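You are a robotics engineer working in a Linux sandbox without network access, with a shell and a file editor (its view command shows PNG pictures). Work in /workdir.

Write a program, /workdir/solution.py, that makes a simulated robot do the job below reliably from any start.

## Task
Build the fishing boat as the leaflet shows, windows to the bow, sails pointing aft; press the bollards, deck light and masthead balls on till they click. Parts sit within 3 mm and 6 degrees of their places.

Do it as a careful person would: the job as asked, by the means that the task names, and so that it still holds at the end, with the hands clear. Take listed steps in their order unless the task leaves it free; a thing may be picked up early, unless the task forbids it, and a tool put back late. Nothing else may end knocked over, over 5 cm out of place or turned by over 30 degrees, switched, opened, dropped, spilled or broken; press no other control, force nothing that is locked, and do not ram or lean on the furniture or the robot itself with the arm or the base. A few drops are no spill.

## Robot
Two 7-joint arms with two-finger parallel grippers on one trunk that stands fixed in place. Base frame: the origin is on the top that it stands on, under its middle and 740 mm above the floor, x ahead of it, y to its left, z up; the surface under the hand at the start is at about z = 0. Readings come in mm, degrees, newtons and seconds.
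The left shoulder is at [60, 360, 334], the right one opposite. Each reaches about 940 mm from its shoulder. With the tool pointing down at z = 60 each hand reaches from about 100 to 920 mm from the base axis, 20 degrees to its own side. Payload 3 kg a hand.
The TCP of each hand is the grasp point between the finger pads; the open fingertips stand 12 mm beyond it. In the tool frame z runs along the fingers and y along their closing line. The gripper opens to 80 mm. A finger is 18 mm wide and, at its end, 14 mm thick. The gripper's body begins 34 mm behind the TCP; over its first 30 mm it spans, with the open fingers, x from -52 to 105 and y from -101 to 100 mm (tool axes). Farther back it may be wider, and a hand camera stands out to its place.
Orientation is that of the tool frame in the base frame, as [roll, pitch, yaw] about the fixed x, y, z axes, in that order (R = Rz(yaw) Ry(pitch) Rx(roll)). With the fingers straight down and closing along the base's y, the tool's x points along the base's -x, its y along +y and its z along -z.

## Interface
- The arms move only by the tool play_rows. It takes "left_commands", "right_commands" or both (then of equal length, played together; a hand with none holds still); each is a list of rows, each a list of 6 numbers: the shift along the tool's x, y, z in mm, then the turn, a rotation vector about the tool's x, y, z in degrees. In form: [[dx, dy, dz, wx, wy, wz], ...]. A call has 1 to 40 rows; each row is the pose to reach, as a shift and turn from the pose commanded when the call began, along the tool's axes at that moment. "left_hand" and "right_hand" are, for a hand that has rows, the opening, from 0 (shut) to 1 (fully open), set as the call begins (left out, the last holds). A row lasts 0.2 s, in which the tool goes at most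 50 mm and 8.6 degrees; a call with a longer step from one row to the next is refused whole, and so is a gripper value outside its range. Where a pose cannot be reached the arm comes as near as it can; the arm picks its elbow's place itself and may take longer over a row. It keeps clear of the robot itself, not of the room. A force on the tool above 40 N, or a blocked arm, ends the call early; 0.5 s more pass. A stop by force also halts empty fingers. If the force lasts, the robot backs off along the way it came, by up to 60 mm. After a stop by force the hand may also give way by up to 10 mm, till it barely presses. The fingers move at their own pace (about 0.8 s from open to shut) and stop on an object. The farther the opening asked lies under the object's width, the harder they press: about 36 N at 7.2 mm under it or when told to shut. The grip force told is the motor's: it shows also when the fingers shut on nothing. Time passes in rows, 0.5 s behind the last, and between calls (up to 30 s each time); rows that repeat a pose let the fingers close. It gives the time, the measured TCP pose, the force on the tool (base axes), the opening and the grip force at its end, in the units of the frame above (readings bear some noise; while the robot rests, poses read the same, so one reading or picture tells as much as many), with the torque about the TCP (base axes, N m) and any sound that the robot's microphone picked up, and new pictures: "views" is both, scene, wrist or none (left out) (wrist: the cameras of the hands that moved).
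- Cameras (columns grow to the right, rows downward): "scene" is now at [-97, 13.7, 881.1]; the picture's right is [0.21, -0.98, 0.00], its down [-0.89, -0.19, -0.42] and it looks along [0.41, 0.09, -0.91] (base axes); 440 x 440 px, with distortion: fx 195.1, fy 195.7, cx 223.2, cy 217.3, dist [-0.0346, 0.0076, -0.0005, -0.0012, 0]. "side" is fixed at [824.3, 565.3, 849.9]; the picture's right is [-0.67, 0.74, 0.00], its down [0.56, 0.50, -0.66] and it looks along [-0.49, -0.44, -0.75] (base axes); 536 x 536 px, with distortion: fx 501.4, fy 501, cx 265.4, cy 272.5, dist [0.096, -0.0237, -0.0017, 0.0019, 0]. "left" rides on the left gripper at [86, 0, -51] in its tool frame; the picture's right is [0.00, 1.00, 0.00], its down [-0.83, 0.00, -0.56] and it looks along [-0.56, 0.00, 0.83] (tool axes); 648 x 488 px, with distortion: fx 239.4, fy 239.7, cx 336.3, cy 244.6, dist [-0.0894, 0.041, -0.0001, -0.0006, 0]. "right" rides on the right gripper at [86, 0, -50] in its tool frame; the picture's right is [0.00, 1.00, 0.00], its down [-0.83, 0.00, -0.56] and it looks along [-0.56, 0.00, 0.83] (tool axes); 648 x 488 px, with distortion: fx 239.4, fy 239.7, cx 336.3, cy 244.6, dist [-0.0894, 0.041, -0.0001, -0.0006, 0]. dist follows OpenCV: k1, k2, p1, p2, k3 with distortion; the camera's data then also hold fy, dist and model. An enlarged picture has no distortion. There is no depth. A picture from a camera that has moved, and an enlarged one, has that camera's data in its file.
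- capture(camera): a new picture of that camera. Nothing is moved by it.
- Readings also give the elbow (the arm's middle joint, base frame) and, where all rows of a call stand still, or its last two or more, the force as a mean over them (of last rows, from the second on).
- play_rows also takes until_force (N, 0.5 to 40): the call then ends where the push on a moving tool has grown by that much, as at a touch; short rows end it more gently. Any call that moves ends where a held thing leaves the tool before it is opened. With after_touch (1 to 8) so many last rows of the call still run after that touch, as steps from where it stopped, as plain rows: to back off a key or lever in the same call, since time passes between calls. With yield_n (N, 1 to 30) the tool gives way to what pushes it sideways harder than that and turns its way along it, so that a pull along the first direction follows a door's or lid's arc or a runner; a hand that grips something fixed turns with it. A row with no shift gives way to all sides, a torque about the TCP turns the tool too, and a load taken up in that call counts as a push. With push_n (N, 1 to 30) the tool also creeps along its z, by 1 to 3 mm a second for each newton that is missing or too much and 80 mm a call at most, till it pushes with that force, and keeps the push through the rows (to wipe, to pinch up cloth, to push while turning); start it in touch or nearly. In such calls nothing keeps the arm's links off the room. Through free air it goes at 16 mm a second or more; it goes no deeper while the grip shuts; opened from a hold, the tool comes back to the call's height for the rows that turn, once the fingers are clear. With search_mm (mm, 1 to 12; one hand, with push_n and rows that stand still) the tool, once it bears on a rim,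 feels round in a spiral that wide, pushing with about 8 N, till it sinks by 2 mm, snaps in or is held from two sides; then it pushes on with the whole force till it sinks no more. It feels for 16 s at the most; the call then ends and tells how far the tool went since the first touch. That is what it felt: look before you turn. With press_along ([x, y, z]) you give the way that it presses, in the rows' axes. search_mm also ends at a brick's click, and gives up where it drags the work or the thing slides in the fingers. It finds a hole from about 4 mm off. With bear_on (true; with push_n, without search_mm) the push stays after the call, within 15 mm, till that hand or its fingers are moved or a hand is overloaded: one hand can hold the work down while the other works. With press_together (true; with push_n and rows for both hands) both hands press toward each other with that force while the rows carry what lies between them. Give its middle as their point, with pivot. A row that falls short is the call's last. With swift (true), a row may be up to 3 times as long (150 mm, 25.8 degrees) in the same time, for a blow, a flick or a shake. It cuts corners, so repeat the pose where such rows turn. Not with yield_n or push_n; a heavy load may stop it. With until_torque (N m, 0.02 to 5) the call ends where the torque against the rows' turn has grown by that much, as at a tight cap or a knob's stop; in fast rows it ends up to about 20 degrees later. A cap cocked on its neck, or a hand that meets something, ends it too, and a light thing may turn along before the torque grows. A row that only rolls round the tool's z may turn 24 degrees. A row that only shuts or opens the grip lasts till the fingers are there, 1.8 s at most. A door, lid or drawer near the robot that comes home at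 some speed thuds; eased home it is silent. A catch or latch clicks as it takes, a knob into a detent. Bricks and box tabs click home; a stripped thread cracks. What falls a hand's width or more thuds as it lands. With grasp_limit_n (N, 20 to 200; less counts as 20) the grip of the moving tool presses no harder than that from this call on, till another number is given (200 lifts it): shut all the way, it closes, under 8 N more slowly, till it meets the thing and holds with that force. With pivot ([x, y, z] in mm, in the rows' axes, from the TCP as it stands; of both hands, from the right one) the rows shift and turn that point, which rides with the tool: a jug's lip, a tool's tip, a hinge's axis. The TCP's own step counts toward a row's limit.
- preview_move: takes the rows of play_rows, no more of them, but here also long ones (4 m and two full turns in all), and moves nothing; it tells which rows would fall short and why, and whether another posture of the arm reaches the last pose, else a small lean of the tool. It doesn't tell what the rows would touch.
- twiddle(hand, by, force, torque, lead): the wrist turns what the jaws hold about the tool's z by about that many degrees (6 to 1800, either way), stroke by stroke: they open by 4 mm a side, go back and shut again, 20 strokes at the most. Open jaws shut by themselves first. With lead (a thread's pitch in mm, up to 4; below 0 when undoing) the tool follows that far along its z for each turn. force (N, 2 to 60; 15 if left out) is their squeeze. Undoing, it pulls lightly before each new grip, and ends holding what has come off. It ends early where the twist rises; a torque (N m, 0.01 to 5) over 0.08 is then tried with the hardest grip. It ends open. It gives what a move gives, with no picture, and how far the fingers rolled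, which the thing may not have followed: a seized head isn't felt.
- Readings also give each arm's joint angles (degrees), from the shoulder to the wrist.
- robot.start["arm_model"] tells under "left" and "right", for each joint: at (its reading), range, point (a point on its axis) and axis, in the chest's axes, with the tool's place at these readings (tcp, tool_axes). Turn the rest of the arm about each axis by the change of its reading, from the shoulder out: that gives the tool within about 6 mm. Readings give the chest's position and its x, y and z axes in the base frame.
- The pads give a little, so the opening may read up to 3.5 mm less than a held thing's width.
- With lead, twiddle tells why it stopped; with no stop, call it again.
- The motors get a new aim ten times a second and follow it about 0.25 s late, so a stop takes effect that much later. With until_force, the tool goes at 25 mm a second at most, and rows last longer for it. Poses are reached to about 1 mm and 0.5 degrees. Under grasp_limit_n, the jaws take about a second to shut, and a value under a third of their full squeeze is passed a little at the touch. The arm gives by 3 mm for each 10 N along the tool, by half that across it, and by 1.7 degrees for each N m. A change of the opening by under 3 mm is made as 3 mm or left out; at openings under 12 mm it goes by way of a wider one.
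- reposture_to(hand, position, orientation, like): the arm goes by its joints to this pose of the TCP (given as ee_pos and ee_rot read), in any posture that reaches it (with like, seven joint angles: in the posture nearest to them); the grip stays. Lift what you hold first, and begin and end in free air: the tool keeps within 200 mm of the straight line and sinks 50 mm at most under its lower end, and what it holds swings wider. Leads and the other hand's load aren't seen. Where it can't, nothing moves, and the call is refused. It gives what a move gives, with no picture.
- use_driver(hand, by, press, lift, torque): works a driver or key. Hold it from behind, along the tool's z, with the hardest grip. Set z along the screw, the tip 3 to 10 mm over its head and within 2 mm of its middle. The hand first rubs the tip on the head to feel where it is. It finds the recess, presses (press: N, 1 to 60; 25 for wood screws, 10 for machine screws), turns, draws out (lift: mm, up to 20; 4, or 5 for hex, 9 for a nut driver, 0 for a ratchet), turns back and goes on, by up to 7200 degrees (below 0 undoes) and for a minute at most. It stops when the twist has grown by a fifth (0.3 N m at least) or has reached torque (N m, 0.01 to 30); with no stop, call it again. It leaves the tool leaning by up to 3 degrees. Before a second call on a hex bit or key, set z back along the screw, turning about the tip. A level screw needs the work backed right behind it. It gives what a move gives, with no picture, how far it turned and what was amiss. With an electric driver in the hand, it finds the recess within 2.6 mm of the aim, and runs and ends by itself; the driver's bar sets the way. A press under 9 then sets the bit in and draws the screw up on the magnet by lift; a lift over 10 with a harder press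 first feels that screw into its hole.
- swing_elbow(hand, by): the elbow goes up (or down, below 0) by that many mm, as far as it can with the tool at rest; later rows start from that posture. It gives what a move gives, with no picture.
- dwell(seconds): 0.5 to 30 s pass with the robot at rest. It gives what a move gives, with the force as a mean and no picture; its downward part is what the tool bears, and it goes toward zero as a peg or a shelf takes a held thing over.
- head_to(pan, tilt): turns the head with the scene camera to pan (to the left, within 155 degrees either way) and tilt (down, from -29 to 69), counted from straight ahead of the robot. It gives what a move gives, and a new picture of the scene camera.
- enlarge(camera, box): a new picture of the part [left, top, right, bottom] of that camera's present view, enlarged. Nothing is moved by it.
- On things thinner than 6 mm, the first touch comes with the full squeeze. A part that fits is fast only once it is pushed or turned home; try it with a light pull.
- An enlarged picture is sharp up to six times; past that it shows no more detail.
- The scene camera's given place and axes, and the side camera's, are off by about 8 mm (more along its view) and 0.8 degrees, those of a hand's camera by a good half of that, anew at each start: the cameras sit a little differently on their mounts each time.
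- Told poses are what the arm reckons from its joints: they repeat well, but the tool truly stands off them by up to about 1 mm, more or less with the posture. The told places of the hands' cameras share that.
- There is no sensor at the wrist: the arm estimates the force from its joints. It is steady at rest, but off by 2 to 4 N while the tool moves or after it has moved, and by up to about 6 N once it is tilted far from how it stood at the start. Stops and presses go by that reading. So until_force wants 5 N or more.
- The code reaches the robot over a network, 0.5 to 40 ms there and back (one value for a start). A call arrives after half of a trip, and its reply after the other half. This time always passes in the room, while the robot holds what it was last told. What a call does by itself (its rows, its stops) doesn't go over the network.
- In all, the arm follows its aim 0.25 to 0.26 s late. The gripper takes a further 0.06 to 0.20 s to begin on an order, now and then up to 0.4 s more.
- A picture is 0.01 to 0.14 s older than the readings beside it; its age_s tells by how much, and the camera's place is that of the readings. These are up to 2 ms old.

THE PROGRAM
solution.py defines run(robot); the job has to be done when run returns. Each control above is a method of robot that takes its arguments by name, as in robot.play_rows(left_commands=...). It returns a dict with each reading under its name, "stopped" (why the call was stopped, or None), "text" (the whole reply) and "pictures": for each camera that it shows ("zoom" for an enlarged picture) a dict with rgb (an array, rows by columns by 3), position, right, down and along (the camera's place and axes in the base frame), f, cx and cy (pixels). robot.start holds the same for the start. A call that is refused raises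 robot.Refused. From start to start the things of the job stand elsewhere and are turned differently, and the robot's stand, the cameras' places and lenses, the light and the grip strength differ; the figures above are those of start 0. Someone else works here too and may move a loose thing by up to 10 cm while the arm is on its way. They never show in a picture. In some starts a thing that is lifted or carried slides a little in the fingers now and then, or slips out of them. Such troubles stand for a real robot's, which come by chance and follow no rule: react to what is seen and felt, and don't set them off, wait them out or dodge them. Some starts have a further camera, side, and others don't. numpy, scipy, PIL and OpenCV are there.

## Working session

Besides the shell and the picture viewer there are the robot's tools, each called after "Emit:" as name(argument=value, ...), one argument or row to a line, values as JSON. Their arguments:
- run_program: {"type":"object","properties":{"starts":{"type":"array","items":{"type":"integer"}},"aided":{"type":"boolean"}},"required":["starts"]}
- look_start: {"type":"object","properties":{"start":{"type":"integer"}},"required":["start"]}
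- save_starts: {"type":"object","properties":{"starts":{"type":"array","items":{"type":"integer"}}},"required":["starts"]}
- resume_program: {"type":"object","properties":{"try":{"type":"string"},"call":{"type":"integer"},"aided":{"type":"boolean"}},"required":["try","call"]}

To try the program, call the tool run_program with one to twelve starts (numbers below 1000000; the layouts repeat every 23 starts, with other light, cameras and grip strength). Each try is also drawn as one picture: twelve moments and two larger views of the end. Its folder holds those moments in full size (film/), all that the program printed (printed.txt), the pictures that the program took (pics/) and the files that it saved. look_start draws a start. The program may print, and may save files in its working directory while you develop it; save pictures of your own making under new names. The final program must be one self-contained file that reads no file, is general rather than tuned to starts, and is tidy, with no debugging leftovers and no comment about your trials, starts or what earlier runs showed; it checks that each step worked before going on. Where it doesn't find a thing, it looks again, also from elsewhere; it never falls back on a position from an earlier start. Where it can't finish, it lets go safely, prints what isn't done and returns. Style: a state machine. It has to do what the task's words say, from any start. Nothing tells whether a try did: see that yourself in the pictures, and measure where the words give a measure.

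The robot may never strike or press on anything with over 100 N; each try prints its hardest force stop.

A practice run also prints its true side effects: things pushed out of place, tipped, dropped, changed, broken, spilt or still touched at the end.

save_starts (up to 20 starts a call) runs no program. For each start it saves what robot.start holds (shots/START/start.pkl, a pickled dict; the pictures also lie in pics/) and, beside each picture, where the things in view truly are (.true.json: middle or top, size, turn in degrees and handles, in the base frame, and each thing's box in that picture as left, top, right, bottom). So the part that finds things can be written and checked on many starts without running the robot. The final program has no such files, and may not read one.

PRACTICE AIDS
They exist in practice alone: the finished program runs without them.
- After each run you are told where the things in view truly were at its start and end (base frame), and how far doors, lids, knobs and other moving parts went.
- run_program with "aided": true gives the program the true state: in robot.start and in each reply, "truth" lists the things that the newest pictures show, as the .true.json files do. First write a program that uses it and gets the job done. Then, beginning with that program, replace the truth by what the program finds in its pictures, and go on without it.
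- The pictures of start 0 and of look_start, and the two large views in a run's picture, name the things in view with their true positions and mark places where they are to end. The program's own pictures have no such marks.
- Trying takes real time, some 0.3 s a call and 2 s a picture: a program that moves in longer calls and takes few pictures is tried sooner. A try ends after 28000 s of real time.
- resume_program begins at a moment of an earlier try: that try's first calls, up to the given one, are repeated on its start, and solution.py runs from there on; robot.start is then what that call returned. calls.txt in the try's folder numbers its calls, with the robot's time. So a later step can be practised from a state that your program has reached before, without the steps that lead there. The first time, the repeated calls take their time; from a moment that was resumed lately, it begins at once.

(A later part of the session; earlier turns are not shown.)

```bash
cd /workdir && wc -l src/*.py && cat src/j_builder.py
```

```text
    98 src/a_geometry.py
   151 src/b_shapes.py
   245 src/c_vision.py
   201 src/d_kit.py
   173 src/e_arm.py
   249 src/f_world.py
   399 src/g_plan.py
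   216 src/h_hand.py
    21 src/head.py
   558 src/i_scout.py
   570 src/j_builder.py
  2881 total

# ---------------------------------------------------------------- the job

MID_LOOK = 35.0         # an empty hand takes a second look this high over its grip
LAST_LOOK = 3.0         # a held part gets a last look this high over its peg
TRIAL_PRESS, GENTLE_PRESS, FIRM_PRESS = 9.0, 15.0, 29.0     # N: on a rim, against rubbing, and to make a part click
# Where to feel for a peg, from its measured place: along the camera's view, where that is least sure, and across.
FEELERS = ((0, 0), (1.7, 0), (-1.7, 0), (0, 1.7), (0, -1.7), (3.4, 0), (-3.4, 0), (0, 0))
TOLERANCES = (2.5, 3.5, 5.0)    # how proud (mm), how turned and how tipped (degrees) a fitted part may look
ATTEMPTS = 40           # how often one step may look round, plan or recover


class State(enum.Enum):
    LOOK_ROUND = enum.auto()
    CALIBRATE = enum.auto()
    SEARCH = enum.auto()
    SURVEY = enum.auto()
    MAKE_ROOM = enum.auto()
    PLAN = enum.auto()
    APPROACH = enum.auto()
    TAKE = enum.auto()
    CARRY = enum.auto()
    SET_ASIDE = enum.auto()
    SIGHT = enum.auto()
    AIM = enum.auto()
    SET_ON = enum.auto()
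    PRESS = enum.auto()
    LIFT_OFF = enum.auto()
    LET_GO = enum.auto()
    PUSH_HOME = enum.auto()
    CHECK = enum.auto()
    RECOVER = enum.auto()
    GIVE_UP = enum.auto()
    FINISH = enum.auto()
    DONE = enum.auto()


class Builder:
    """The state machine. Each state is a method that returns the next state."""

    def __init__(self, robot):
        self.world = World(robot.start)
        self.hands = {arm: Hand(robot, self.world, arm) for arm in self.world.arms}
        self.planner = Planner(self.world)
        self.scout = Scout(robot, self.world)
        self.scout.measure_table(self.scout.head_view(robot.start["pictures"]["scene"]), 250)
        self.uncalibrated = list(self.hands.values())
        self.todo = list(STEPS)
        self.put_off = set()        # the steps that there is no way to do till something else has been cleared away
        self.cramped = None         # the parts to be set aside ahead of their turn, with the tries left for each
        self.slide = None           # the shift of the hull that makes room for one of them; it is made only once
        self.attempts = Counter()   # at each step, since the last one was done
        self.rounds = 0             # how often the head has looked round
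        self.feelers = []           # the offsets that are left to try for its peg
        self.setbacks = 0           # how often the held part's way had to be planned anew
        self.rejected = False       # the step's part is on the boat, but has to be taken and set on again
        self.pushes = 0             # how often the fingertips have pressed on it
        self.felt = False           # they have felt how high it stands
        self.trouble = None         # the latest thing that went wrong
        self.hints = []             # where lost parts may well be: (point, how far round it)
        self.overview = None        # the head's picture of the table
        self.unconfirmed = []       # what the head has found there, and a hand's camera is still to look at
        self.transfer = None        # the plan for the part in work
        self.hand = None            # the hand that carries it out
        self.views = []             # close views of the part before it is gripped
        self.seat = None            # where the part is to end, as last measured

    def run(self, state=State.LOOK_ROUND):
        while state is not State.DONE:
            if state in (State.LOOK_ROUND, State.PLAN, State.RECOVER):
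                self.attempts[self.step] += 1
                state = state if self.attempts[self.step] <= ATTEMPTS else State.GIVE_UP
            try:
                state = getattr(self, state.name.lower())()
            except Trouble as trouble:
                self.trouble, state = trouble, State.RECOVER

    @property
    def step(self):
        """The leaflet's next step, passing over those that are put off and those that build on them."""
        free = (step for k, step in enumerate(self.todo) if step not in self.put_off
                and all(math.dist(step.seat[:2], under.seat[:2]) > 25 for under in self.todo[:k]))
        return next(free, self.todo[0])

    @property
    def part(self):
        return self.transfer.part

    @property
    def target(self):
        return self.transfer.targets.poses[self.transfer.place.index]

    def can_rest(self, hand, rest):
        return hand.stands_at(rest) or self.world.arm_room(hand.arm, rest, hand.arm.spheres, [hand.load])[0] > -LEEWAY

    def park(self, hand, rests=None):
        for rest in self.planner.rests(hand.arm) if rests is None else rests:
            if self.can_rest(hand, rest):
                return hand.travel(rest)
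        raise Blocked(f"no place to park the {hand.name} arm")

    def go(self, reach, idle):
        """Parks the other arm and travels to the reach, which is not tried again if that fails."""
        hand, other = self.hands[reach.arm], self.hands[self.world.other(reach.arm)]
        try:
            if not self.can_rest(other, idle):
                self.park(hand)
            self.park(other, [idle])
            hand.travel(reach.posture)
        except Blocked:
            self.world.refused[reach.arm].append(reach.posture)
            raise
        return hand

    def go_best(self, find_reach, hands=None):
        """Sends the hand with the cheapest reach there; returns that hand, or None if neither has a reach."""
        options = []
        for hand in hands or [hand for hand in self.hands.values() if not hand.load]:
            for idle in self.planner.idles(hand.arm):
                reach = find_reach(hand.arm, idle)
                if reach:
                    options.append((reach.cost + self.planner.parking(hand.arm, idle), reach, idle))
                    break
        return self.go(*min(options, key=lambda option: option[0])[1:]) if options else None

    def go_and_look(self, point, distance, hands=None, **how):
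        return self.go_best(lambda arm, idle: self.planner.viewpoint(arm, point, distance, idle=idle, **how), hands)

    def look_round(self):
        """With the arms out of the way, in another place each time, the head finds the hull, rack and leaflet."""
        self.rounds += 1
        for hand in self.hands.values():
            self.park(hand, np.roll(self.planner.rests(hand.arm), 3 - 3 * self.rounds, 0))
        self.overview = self.scout.head_zoom()
        if not self.scout.find_furniture(self.overview):
            raise Trouble("the hull, the rack or the leaflet is not to be seen")
        self.scout.measure_table(self.overview, 250)
        self.world.unknown = min(self.world.unknown, 110.0)
        self.unconfirmed = [self.world.rack]
        return State.CALIBRATE if self.uncalibrated else State.SEARCH

    def calibrate(self):
        """One hand learns how its camera sits, from three views of the hull."""
        hand, hull = self.uncalibrated[0], self.world.hull.pose
        middle = carry(hull, DECK * UP)
        hull_views, finger_views = [], []
        for side in ((-1, 0), (0.4, -hand.arm.side), (0.4, hand.arm.side)):
            if self.go_and_look(middle, 240, [hand], slants=(20, 10), side=side, skip=[self.world.hull]):
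                hull_views.append(self.scout.wide(hand))
                finger_views.append(hand.look(hand.pose[:3, 3], 62))
        hull = calibrate(hand, hull, hull_views, finger_views) if len(hull_views) > 1 else None
        if hull is None:
            raise Trouble(f"the {hand.name} camera's pictures of the hull don't agree")
        if len(self.uncalibrated) == len(self.hands):
            self.scout.realign(self.overview, hull)
        self.uncalibrated.remove(hand)
        self.scout.scan(hand)
        if self.uncalibrated:
            return State.CALIBRATE
        self.scout.note_bare(self.overview)
        return State.SEARCH

    def next_target(self):
        """The point of the table where a missing part is likeliest to be."""
        spots = [(point, 25.0) for point, radius in self.scout.spots(self.overview) if radius < 65 and not self.hints]
        target = self.scout.next_target([*self.hints, *spots, (self.world.hull.pose[:3, 3], 300.0)])
        if target is None:
            self.scout.start_over()
            self.scout.tumbled |= {part.kind for part in self.world.parts.values() if part.pose is None}
            self.attempts[self.step] += ATTEMPTS // 4
            raise Trouble("a part is nowhere to be seen")
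        return target

    def search(self):
        """Looks at one more piece of the table, till the rack has been seen from near by and every part is found."""
        if self.world.complete and not self.unconfirmed:
            if self.world.unknown:
                self.scout.map_clutter()
            self.hints = []
            return State.SURVEY if self.cramped is None else State.PLAN
        hand = self.go_and_look(self.unconfirmed.pop().pose[:3, 3] if self.unconfirmed else self.next_target(), 350)
        if hand and not self.scout.scan(hand):
            return State.LOOK_ROUND
        return State.SEARCH

    def miss(self, part, point, reach):
        """Notes that a part has to be looked for round a point."""
        part.local = part.parent = None
        self.rejected, self.pushes, self.felt = False, 0, False
        self.scout.lost |= {step for step in self.todo if self.world.parts[step] is part}
        self.hints.append((point, reach))
        self.scout.start_over()
        return State.SEARCH

    def survey(self):
        """Finds the parts that the growing boat would box in, and whether the hull shuts one of them in already."""
        planner, parts, bare = self.planner, self.world.parts, self.scout.cells[self.scout.bare]
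        self.cramped = {parts[step]: 4 for step in self.todo if planner.boxed_in(self.todo, step, bare)}
        for part in self.cramped if self.slide is None else ():
            self.slide = planner.hull_slide(part, bare)
            if self.slide is not None:
                return State.MAKE_ROOM
        return State.PLAN

    def make_room(self):
        """Slides the hull a little over the table, holding it by the rim of its hold."""
        hull, slide = self.world.hull, self.slide
        planned, self.cramped, self.slide = hull.pose, None, None
        hand = self.go_best(self.planner.rim_grip)
        if hand:
            hand.release(RIM_OPENING)
            if not self.scout.scan(hand):
                return State.LOOK_ROUND
            hand.dive()
            if not hand.glide(hull.pose @ inverse(planned) @ raised(hand.pose, -APPROACH), 5, until_force=10):
                raise Blocked("the fingers didn't get round the rim of the hold")
            hand.play(STANDSTILL, 0)
            start = hand.pose
            hand.glide(shifted(start, slide), 3, until_force=20)
            hull.put(shifted(hull.pose, (hand.pose - start)[:3, 3] * [1, 1, 0]))
            hull.evidence, self.unconfirmed = 0.0, [hull]
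            hand.release(RIM_OPENING)
            hand.withdraw()
        self.slide = slide
        return State.SEARCH

    def next_transfer(self):
        """What brings the job on: saving a part from being boxed in, the step itself, or making the step possible."""
        planner, parts, bare = self.planner, self.world.parts, self.scout.cells[self.scout.bare]
        for step in self.todo[1:]:
            transfer = self.cramped.get(parts[step]) and planner.staging(self.todo, step, bare)
            if transfer:
                self.cramped[parts[step]] -= 1
                return transfer
        part = parts[self.step]
        transfer = planner.fitting(self.step)
        for step in sorted(self.todo, key=lambda step: gap(parts[step].pose, part.pose)):
            if not transfer and parts[step].parent is None and gap(parts[step].pose, part.pose) < 150:
                transfer = planner.staging(self.todo, step, bare)
        return transfer

    def plan(self):
        if self.hand and self.hand.load:
            self.transfer.place = None
            self.setbacks += 1
            return State.CARRY
        if not self.world.complete:
            return State.SEARCH
        if self.world.parts[self.step].parent is self.world.hull and not self.rejected:
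            return State.CHECK
        self.transfer = self.next_transfer()
        if not self.transfer:
            step = self.step
            if not any(self.world.refused.values()):
                self.put_off.add(step)
            self.world.forget_refusals()
            self.attempts[step] += ATTEMPTS // 5
            raise Trouble(f"no way to bring the {step.name} to its place")
        self.hand = self.hands[self.transfer.pick.arm]
        return State.APPROACH

    def approach(self):
        """Goes to where the part is expected, and makes sure that it still lies there."""
        hand, part, transfer, hold = self.hand, self.part, self.transfer, self.transfer.hold
        planned = transfer.pick.pose @ inverse(hold["stance"])
        self.go(transfer.pick, transfer.idle)
        hand.release(hold["opening"])
        if not self.scout.scan(hand):
            return State.LOOK_ROUND
        if part.pose is not None and gap(part.pose, planned) > 15:
            return State.SEARCH
        view = part.pose is not None and self.scout.find_again(hand, part)
        if not view:
            return self.miss(part, planned[:3, 3], 100.0)
        found = aligned(part.kind, part.pose, planned)
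        room = self.planner.hand_room((found @ hold["stance"])[None], APPROACH, hold["opening"], [part],
                                      lean=hold["lean"])[0]
        if gap(found, planned) > 6 or angle(found, planned) > 8 or room <= -LEEWAY:
            return State.SEARCH
        part.put(found, part.parent)
        self.views = [view]
        return State.TAKE

    def take(self):
        """Comes down round the part in two stages, measuring it at each, then grips and lifts it."""
        hand, part, hold = self.hand, self.part, self.transfer.hold
        pose, parent, top = part.pose, part.parent, hand.pose[2, 3]
        hand.dive(hold["lean"])
        for height, pace in ((MID_LOOK, 12), (0.0, 5)):
            if not hand.glide(raised(pose @ hold["stance"], height, hold["lean"]), pace, until_force=10):
                self.world.refused[hand.arm].append(self.transfer.pick.posture)
                raise Blocked("the fingers didn't get round the part")
            self.views.append(self.scout.close_view(hand, part))
            pose = self.scout.triangulate(self.views, part, pose)
            if pose is None:
                raise Trouble("the part is not where it was")
        if not hand.grasp(part, pose, hold):
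            hand.release(hold["opening"])
            raise Trouble("the grip missed the part")
        if not hand.withdraw(**({"until_force": 14} if parent else {})):
            hand.way_out = top
            hand.glide(pose @ hand.grip, 5, until_force=10)
            hand.let_go(hold["opening"], pose, parent)
            raise Blocked("the part didn't come free")
        self.setbacks = 0
        return State.CARRY

    def replan_place(self, choices):
        """Finds a new way to put the part down as it sits in the fingers, or else lets the table undo its sag."""
        hand, transfer = self.hand, self.transfer
        idles = [transfer.idle, *self.planner.idles(hand.arm)]
        for grip, targets in [*((hand.grip, targets) for targets in choices), (hand.first_grip, self.free_spots())]:
            transfer.hold["grip"] = grip
            for drop, idle in itertools.product((0, 2, 4, 8, 12) if targets.aside else (0, 2, 4), idles):
                place = self.planner.placing(hand.arm, self.part, transfer.hold, targets.raised(drop), idle)
                if place:
                    hand.grip, transfer.targets, transfer.place, transfer.idle = grip, targets.raised(drop), place, idle
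                    return
        self.world.forget_refusals()
        raise Trouble("no way to put the part down")

    def free_spots(self):
        return self.planner.free_spots(self.part, self.scout.cells[self.scout.bare])

    def carry(self):
        """Brings the held part over its target, and looks how it sits in the fingers.

        A part that has twice failed to go on is rather set aside, to be gripped anew.
        """
        transfer = self.transfer
        if transfer.place is None:
            seats, spots = self.planner.seats(self.step), self.free_spots()
            anew = self.setbacks > 1 and not self.step.racked
            self.replan_place([spots] if transfer.targets.aside else [spots, seats] if anew else [seats, spots])
        self.go(transfer.place, transfer.idle)
        if transfer.targets.aside and self.setbacks:
            return State.SET_ASIDE
        self.scout.measure_grip(self.hand)
        if self.has_slid():
            return State.PLAN
        self.feelers = list(FEELERS)
        return State.SET_ASIDE if transfer.targets.aside else State.SIGHT

    def has_slid(self):
        """Whether the part sits so differently in the fingers that the plan no longer holds."""
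        transfer, grip, index = self.transfer, self.hand.grip, self.transfer.place.index
        room = self.planner.hand_room(transfer.targets.poses[[index]] @ grip, transfer.targets.heights[index],
                                      transfer.hold["width"] + RELEASE_PLAY, [self.part])[0]
        return room <= -LEEWAY or gap(transfer.hold["grip"], grip) > 6 or angle(transfer.hold["grip"], grip) > 7

    def set_aside(self):
        """Lowers the part on to the table, to take it anew from there."""
        hand, part, transfer, rest = self.hand, self.part, self.transfer, self.target
        hand.dive()
        hand.glide(shifted(rest, 7 * UP) @ hand.grip, 5, until_force=8)
        hand.glide(shifted(rest, -1 * UP) @ hand.grip, 1.5, until_force=6)
        if gap(part.pose, rest) > 6:
            raise Trouble("something lies where the part was to be set down")
        hand.let_go(transfer.hold["width"] + RELEASE_PLAY, rest)
        if lean_of(rest) > 45:
            self.scout.tumbled.add(part.kind)
        self.cramped.pop(part, None)
        return State.PLAN

    def sight(self):
        """Measures the seat from above. The hand draws back from a masthead, which the held part would hide."""
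        hand = self.hand
        if self.step.on in (FORE_MAST, AFT_MAST):
            hand.glide(shifted(hand.pose, 25 * np.cross(hand.pose[:3, 1], UP)), 10, until_force=10)
        wide = self.scout.wide(hand)
        if self.scout.track(wide, self.world.hull) is False:
            return State.LOOK_ROUND
        self.seat = self.scout.measure_seat(hand, self.step, wide)
        if self.step.kind.swivels:
            self.seat = self.seat @ frame(yaw=50 * round(yaw_of(inverse(self.seat) @ self.target) / 50))
        hand.dive()
        return State.AIM

    def seated_tool(self, height):
        """The tool's pose with the held part that high over its seat."""
        return aligned(self.part.kind, self.seat, self.part.pose) @ frame(height * UP) @ self.hand.grip

    def height(self):
        """How high the held part is over its seat."""
        return (inverse(self.seat) @ self.part.pose)[2, 3]

    def last_height(self):
        """How high over its seat the held part is to be let go."""
        return max(self.target[2, 3] - self.seat[2, 3], 0) + 0.6

    def aim(self):
        """Brings the held part close over its peg, looking again at how it sits in the fingers."""
        hand, across = self.hand, self.hand.pose[:3, 1]
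        feeler = np.dot(self.feelers.pop(0), [np.cross(across, UP), across])
        for _ in range(3):
            if not hand.glide(shifted(self.seated_tool(self.step.slide + LAST_LOOK), feeler), 8, until_force=14):
                self.world.refused[hand.arm].append(self.transfer.place.posture)
                raise Blocked(f"something is in the way over the {self.step.name}'s place")
            self.scout.measure_grip(hand)
            if self.has_slid():
                hand.withdraw()
                return State.PLAN
            aimed = shifted(self.seated_tool(self.height()), feeler)
            if gap(hand.pose, aimed) < 0.7 and angle(hand.pose, aimed) < 1.5:
                break
        hand.tare()
        return State.PRESS if self.step.kind.clicks else State.SET_ON

    def sink(self, height, pace):
        """Goes down along the peg till the held part is that high over its seat, or meets something."""
        self.hand.glide(shifted(self.hand.pose, (height - self.height()) * self.seat[:3, 2]), pace, until_force=7)

    def bear_down(self, force, travel):
        """Presses on the held part, and looks whether it has given way in the fingers instead."""
        self.hand.press(force, travel)
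        if not self.hand.clicked:
            self.scout.measure_grip(self.hand, pressed=True)

    def lower(self, height, pace):
        """Brings the held part down to that height, pressing gently where it rubs; tells whether it got there."""
        for _ in range(4):
            self.sink(height, pace)
            stop = self.height()
            if stop > height + 1:
                self.bear_down(GENTLE_PRESS, min(stop - height, 5))
            if self.height() < height + 1 or self.height() > stop - 3:
                break
        return self.height() < height + 2.5

    def set_on(self):
        """Slides the part down its peg, slowly at first."""
        end = self.last_height()
        if self.lower(max(self.step.slide - 4.5, end), 1.5) and (self.lower(end, 4) or self.height() < end + 10):
            return State.LET_GO
        return State.LIFT_OFF

    def press(self):
        """Presses the held part on: lightly till it is past the rim of its peg, and only then firmly."""
        self.sink(self.last_height() + 1, 1.5)
        for force, depth in ((TRIAL_PRESS if self.feelers else FIRM_PRESS, 2.5), (FIRM_PRESS, 4)):
            self.bear_down(force, self.height() + 1.2)
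            if self.hand.clicked:
                break
            if self.height() > self.step.slide - depth:
                return State.LIFT_OFF
        return State.LET_GO

    def lift_off(self):
        """The part has met the rim of its peg: lifts it, to try a little to the side."""
        self.hand.withdraw()
        if not self.feelers:
            raise Trouble(f"the {self.step.name} doesn't go on")
        return State.SIGHT

    def let_go(self):
        seat = aligned(self.part.kind, self.seat, self.world.hull.pose)
        self.rejected, self.pushes, self.felt = False, 0, False
        self.hand.let_go(self.transfer.hold["width"] + RELEASE_PLAY, seat, self.world.hull)
        return State.CHECK

    def push_home(self):
        """Presses the part on with the shut fingertips, which also feel how high it stands."""
        part = self.part
        self.pushes += 1
        hand = self.go_best(lambda arm, idle: self.planner.prod(arm, part, idle))
        if hand:
            self.hand = hand
            hand.release(0)
            self.scout.track(self.scout.wide(hand), self.world.hull)
            hand.dive()
            hand.clicked = False
            top, tip = part.shape.high * UP, FINGERTIP * UP
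            hand.glide(shifted(hand.pose, carry(part.pose, top + 5 * UP) - carry(hand.pose, tip)), 5, until_force=7)
            hand.tare()
            hand.press(FIRM_PRESS if part.kind.clicks else GENTLE_PRESS, 13)
            if part.kind.clicks:
                part.put(shifted(part.pose, (carry(hand.pose, tip) - carry(part.pose, top)) * UP), self.world.hull)
                self.felt = True
            hand.withdraw()
        return State.CHECK

    def faults(self):
        """How far the step's part stands proud of its seat, and by how much it is turned and tipped."""
        local, period = self.part.local, self.part.kind.period
        return np.array([local[2, 3] - self.step.seat[2], period and abs(wrap(yaw_of(local), period)), lean_of(local)])

    def look_from_abeam(self, part, distance):
        """Takes a free hand to see a part on the boat from the side, a sail from half aft; the view, or None."""
        hull = self.world.hull.pose
        side = hull[:2, 1] * np.sign(part.local[1, 3].round(-1) or -hull[:2, 1] @ hull[:2, 3])
        side = side - part.kind.swivels * part.pose[:2, 0]
        hand = self.go_and_look(carry(part.pose, part.shape.middle), distance, slants=(40, 30, 50, 20), side=side,
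                                skip=[part])
        if hand:
            self.scout.track(self.scout.wide(hand), self.world.hull)
            return self.scout.close_view(hand, part, 14)
        return None

    def inspect(self):
        """Measures the part on the boat, from a second side if one picture leaves doubt; tells whether it is there."""
        step, part, kind = self.step, self.part, self.step.kind
        views = [self.scout.close_view(self.hand, part, 14)]
        if not kind.swivels:
            sighting = self.scout.measure_fitted(views, step, self.world.seat(step))
            plain = sighting.credible and (not kind.tokens or facing(views, kind, part.pose) > 0.3)
            if (kind.clicks and sighting.cover > 0.4) or (plain and (self.faults() <= TOLERANCES).all()):
                return True
        view = self.look_from_abeam(part, 200)
        sighting = self.scout.measure_fitted([*views, view] if view else views, step, self.world.seat(step))
        return sighting.cover > 0.25 and (kind.clicks or sighting.share > 0.3)

    def check(self):
        """A part is in place once it has clicked, or is seen or felt there. Else it is pressed, retaken or sought."""
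        step, part = self.step, self.part
        if not (step.kind.clicks and self.hand.clicked):
            if not (self.faults()[0] > -3.5 if self.felt else self.inspect()):
                return self.miss(part, part.pose[:3, 3], 150.0)
            proud, turned, tipped = self.faults() > TOLERANCES
            if self.pushes < 2 and (proud or tipped or step.kind.clicks):
                return State.PUSH_HOME
            if turned or tipped or self.faults()[0] > (2.5 if self.felt else 5):
                self.rejected = True
                return State.PLAN
        part.local = frame(step.seat, yaw_of(part.local))
        self.todo.remove(step)
        self.attempts, self.put_off = Counter(), set()
        self.world.forget_refusals()
        return State.PLAN if self.todo else State.FINISH

    def free_hands(self):
        """Gets the hands into free air, noting a part that has slipped out."""
        if isinstance(self.trouble, Slipped) and self.trouble.hand.load:
            hand = self.trouble.hand
            self.scout.tumbled.add(hand.load.kind)
            self.miss(hand.load, hand.pose[:3, 3], 80.0)
            hand.load = None
        for hand in self.hands.values():
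            hand.withdraw()

    def recover(self):
        """Picks the job up from what is known."""
        self.free_hands()
        return State.LOOK_ROUND if self.uncalibrated else State.SEARCH

    def give_up(self):
        """Puts down what is held: on a free spot if it can, else on what lies under the hand."""
        hand = self.hand
        with contextlib.suppress(Trouble):
            self.free_hands()
            if hand and hand.load:
                self.replan_place([self.free_spots()])
                self.go(self.transfer.place, self.transfer.idle)
                self.set_aside()
        with contextlib.suppress(Trouble):
            if hand and hand.load:
                hand.dive()
                hand.glide(shifted(hand.pose, -hand.pose[2, 3] * UP), 12, until_force=8)
                hand.let_go(hand.opening + RELEASE_PLAY, hand.load.pose)
        print(f"Not done: {', '.join(step.name for step in self.todo)} ({self.trouble}).")
        return State.FINISH

    def finish(self):
        for hand in self.hands.values():
            with contextlib.suppress(Trouble):
                self.park(hand)
        return State.DONE


def run(robot):
    Builder(robot).run()
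```

```bash
cd /workdir && cat src/h_hand.py
```

```text
# ---------------------------------------------------------------- moving and looking

NARROWEST_VIEW = 36.0       # the radius that an enlarged picture covers at least
STANDSTILL = [[0.0] * 6]
PRESS_STEP = 1.4            # adds about 3 N against something hard


class Trouble(Exception):
    """Something did not go as planned."""


class Blocked(Trouble):
    """A move could not be planned, was refused, or did not arrive."""


class Slipped(Trouble):
    """The held part has left the fingers."""

    def __init__(self, hand):
        super().__init__(f"a part slipped out of the {hand.name} hand")
        self.hand = hand


class Hand:
    """One arm with its gripper and camera. Every reply of the robot keeps the world's postures up to date."""

    def __init__(self, robot, world, arm):
        self.robot, self.world, self.arm, self.name = robot, world, arm, arm.name
        self.correction = np.eye(4)     # from the camera's pose as told to its true one
        self.green = TABLE_GREEN        # the table's colour in its latest pictures
        self.load = None                # the part held
        self.grip = None                # the tool's pose in that part's axes
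        self.first_grip = None          # the same, before the part could sag or slide
        self.held_width = 0.0           # the opening just after it was gripped
        self.clicked = False            # whether a click was heard since
        self.way_out = -np.inf          # while the fingers are among things: the height to go straight back to
        self.lean = 0.0                 # how far from upright that way is
        self.idle_force = np.zeros(3)   # what the force reads with nothing touched
        self.note(robot.start)
        self.mount = inverse(self.pose) @ View(robot.start["pictures"][self.name]).told
        self.lens = robot.start["pictures"][self.name]

    def note(self, reply):
        self.force = np.array(reply[f"{self.name}_ft_force"], float)
        self.clicked |= any(word in str(reply.get("heard")) for word in ("snap", "click"))
        turn = Rotation.from_euler("xyz", reply[f"{self.name}_ee_rot"], degrees=True)
        self.stand(frame(reply[f"{self.name}_ee_pos"], rotation=turn.as_matrix()))
        self.world.postures[self.arm] = np.array(reply[f"{self.name}_joint angles"], float)
        self.world.openings[self.arm] = float(reply[f"{self.name}_grip_width"])
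        if self.load and self.opening < self.held_width - 3.5:
            raise Slipped(self)
        return reply

    def stand(self, pose):
        self.pose = pose
        if self.load:
            self.load.put(pose @ inverse(self.grip))

    @property
    def opening(self):
        return self.world.openings[self.arm]

    def call(self, control, **arguments):
        try:
            return getattr(self.robot, control)(**arguments)
        except self.robot.Refused as refusal:
            raise Blocked(str(refusal)) from refusal

    def spheres(self):
        """The arm with what it holds."""
        points = carry(inverse(self.grip), self.load.shape.surface(16)) if self.load else []
        held = np.array([(TOOL, point, 1, 0, 5, 0) for point in points], SPHERE)
        return np.concatenate([self.arm.opened(self.opening), held])

    def stands_at(self, posture):
        return np.abs(posture - self.world.postures[self.arm]).max() < 5 and gap(self.pose, self.arm.tool(posture)) < 2

    def travel(self, posture):
        """Goes to a posture along a route that keeps clear of the world, and by another where the robot refuses."""
        if self.stands_at(posture):
            return
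        for _ in range(4):
            route = Router(self.world, self.arm, posture, self.spheres(), [self.load]).find()
            if route is None:
                break
            if all(self.swing(goal) for goal in route):
                return
        raise Blocked(f"no free way for the {self.name} arm")

    def swing(self, goal):
        """Goes straight in the joints, by stages; tells whether the robot took them all."""
        start = self.world.postures[self.arm]
        line = np.linspace(start, goal, 2 + int(np.abs(goal - start)[:6].max() / 12.5))[1:]
        while len(line):
            stages = dict.fromkeys(min(stage, len(line) - 1) for stage in (3, 1, 5))
            taken = next((stage for stage in stages if self.reposture(line[stage])), None)
            if taken is None and not self.creep(line[0]):
                self.world.refused[self.arm].append(line[0])
                return False
            line = line[(taken or 0) + 1:]
        return True

    def creep(self, q):
        """Follows the tool's path to a posture near by in rows, which may come closer to the robot's own body."""
        start = self.world.postures[self.arm]
        count = 1 + int(np.abs(q - start) @ np.maximum(LEVERS / 30, 0.125))
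        rows = [six_of(inverse(self.arm.tool(start)) @ self.arm.tool(stop)).tolist()
                for stop in np.linspace(start, q, min(count, 40) + 1)[1:]]
        self.play(rows, until_force=15)
        return gap(self.pose, self.arm.tool(q)) < 4

    def reposture(self, q):
        """Goes to a posture near by; tells whether the robot took it."""
        pose, before = self.arm.tool(q), self.world.postures[self.arm]
        orientation = Rotation.from_matrix(pose[:3, :3]).as_euler("xyz", degrees=True)
        try:
            reply = self.robot.reposture_to(hand=self.name, position=pose[:3, 3].tolist(),
                                            orientation=orientation.tolist(), like=q.tolist())
        except self.robot.Refused:
            return False
        self.world.trails[self.arm] = [*self.world.trails[self.arm][-5:], before]
        self.note(reply)
        if gap(self.pose, pose) > 8:
            self.world.refused[self.arm].append(q)
            raise Blocked(f"the {self.name} arm stopped on its way: {reply['stopped']}")
        return True

    def rows(self, goal, step):
        way = inverse(self.pose) @ goal
        whole = np.r_[way[:3, 3], spin_of(way)]
        count = math.ceil(max(np.linalg.norm(whole[:3]) / step, np.linalg.norm(whole[3:]) / 6, 1))
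        return np.linspace(0, whole, min(count, 40) + 1)[1:].tolist()

    def play(self, rows, opening=None, **options):
        options[f"{self.name}_commands"] = rows
        if opening is not None:
            options[f"{self.name}_hand"] = float(np.clip(opening / 80, 0, 1))
        return self.note(self.call("play_rows", **options))

    def glide(self, goal, step=20.0, opening=None, **options):
        """Goes in a straight line, `step` mm a row; tells whether it arrived."""
        self.play(self.rows(goal, step), opening, **options)
        return gap(self.pose, goal) < 2

    def dive(self, lean=0.0):
        """Notes from where it is going down among things."""
        self.way_out, self.lean = self.pose[2, 3], lean

    def grasp(self, part, pose, hold):
        """Shuts the fingers on a part that lies at that pose; tells whether they hold something of its width."""
        astray = six_of(inverse(pose @ hold["stance"]) @ self.pose)
        self.play(STANDSTILL, 0)
        if not -4.5 < self.opening - hold["width"] < 3:
            return False
        self.grip = self.first_grip = hold["grip"] @ nudge(astray * [1, 0, 1, 0, 1, 0])
        self.load, self.held_width, self.clicked = part, self.opening, False
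        self.stand(self.pose)
        return True

    def release(self, opening):
        self.load = None
        self.play(STANDSTILL, opening)

    def let_go(self, opening, pose, parent=None):
        """Leaves the held part at that pose, and goes straight up to the height that it came from."""
        self.load.put(pose, parent)
        self.release(opening)
        self.withdraw()

    def withdraw(self, **options):
        """Goes straight up out from among things; tells whether it got there."""
        rise, self.way_out = max(self.way_out - self.pose[2, 3], 0), -np.inf
        return rise < 1 or self.glide(raised(self.pose, rise, self.lean), 12, **options)

    def tare(self):
        """Notes what the force reads after a free move downwards."""
        self.idle_force = self.force

    def jog(self, shift):
        self.play([[*(shift @ self.pose[:3, :3]), 0.0, 0.0, 0.0]])

    def press(self, force, travel):
        """Pushes down by small steps till it hears a click, reaches that force or has sunk that far; then eases off.

        It gives way to the sideways force that comes from the arm's bending.
        """
        start = aim = self.pose[2, 3]
        for _ in range(26):
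            push = self.force - self.idle_force
            if self.clicked or push[2] > force or start - self.pose[2, 3] > travel:
                break
            self.jog([*(0.15 * push[:2]), -PRESS_STEP])
            aim -= PRESS_STEP
        self.jog(0.8 * max(self.pose[2, 3] - aim, 0) * UP)

    def look(self, points=None, margin=0.0):
        """A picture: the camera's whole view, or the part of it that shows base-frame points with a margin."""
        if points is None:
            picture = self.call("capture", camera=self.name)["pictures"][self.name]
        else:
            whole, points = View(self.lens), np.atleast_2d(points)
            whole.pose = self.pose @ self.mount @ self.correction
            ways = circle(1, 0, count=4) @ whole.pose[:3, :3].T
            pixels = whole.project(np.r_[(points[:, None] + margin * ways).reshape(-1, 3),
                                         points.mean(0) + NARROWEST_VIEW * ways])
            size = whole.size * np.clip(np.max(np.ptp(pixels, axis=0) / whole.size), 1 / 6, 1)
            corner = np.clip((pixels.min(0) + pixels.max(0) - size) / 2, 0, whole.size - size)
            box = np.r_[corner, corner + size].round().astype(int).tolist()
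            picture = self.call("enlarge", camera=self.name, box=box)["pictures"]["zoom"]
        view = View(picture, self.correction)
        view.tool = view.told @ inverse(self.mount)
        view.robot = [self.world.beads(self.arm, False), self.world.beads(self.world.other(self.arm)),
                      (PALM, view.tool), *((FINGER, view.tool @ pose) for pose in finger_poses(self.opening))]
        self.stand(view.tool)
        return view.balance(self.green)
```

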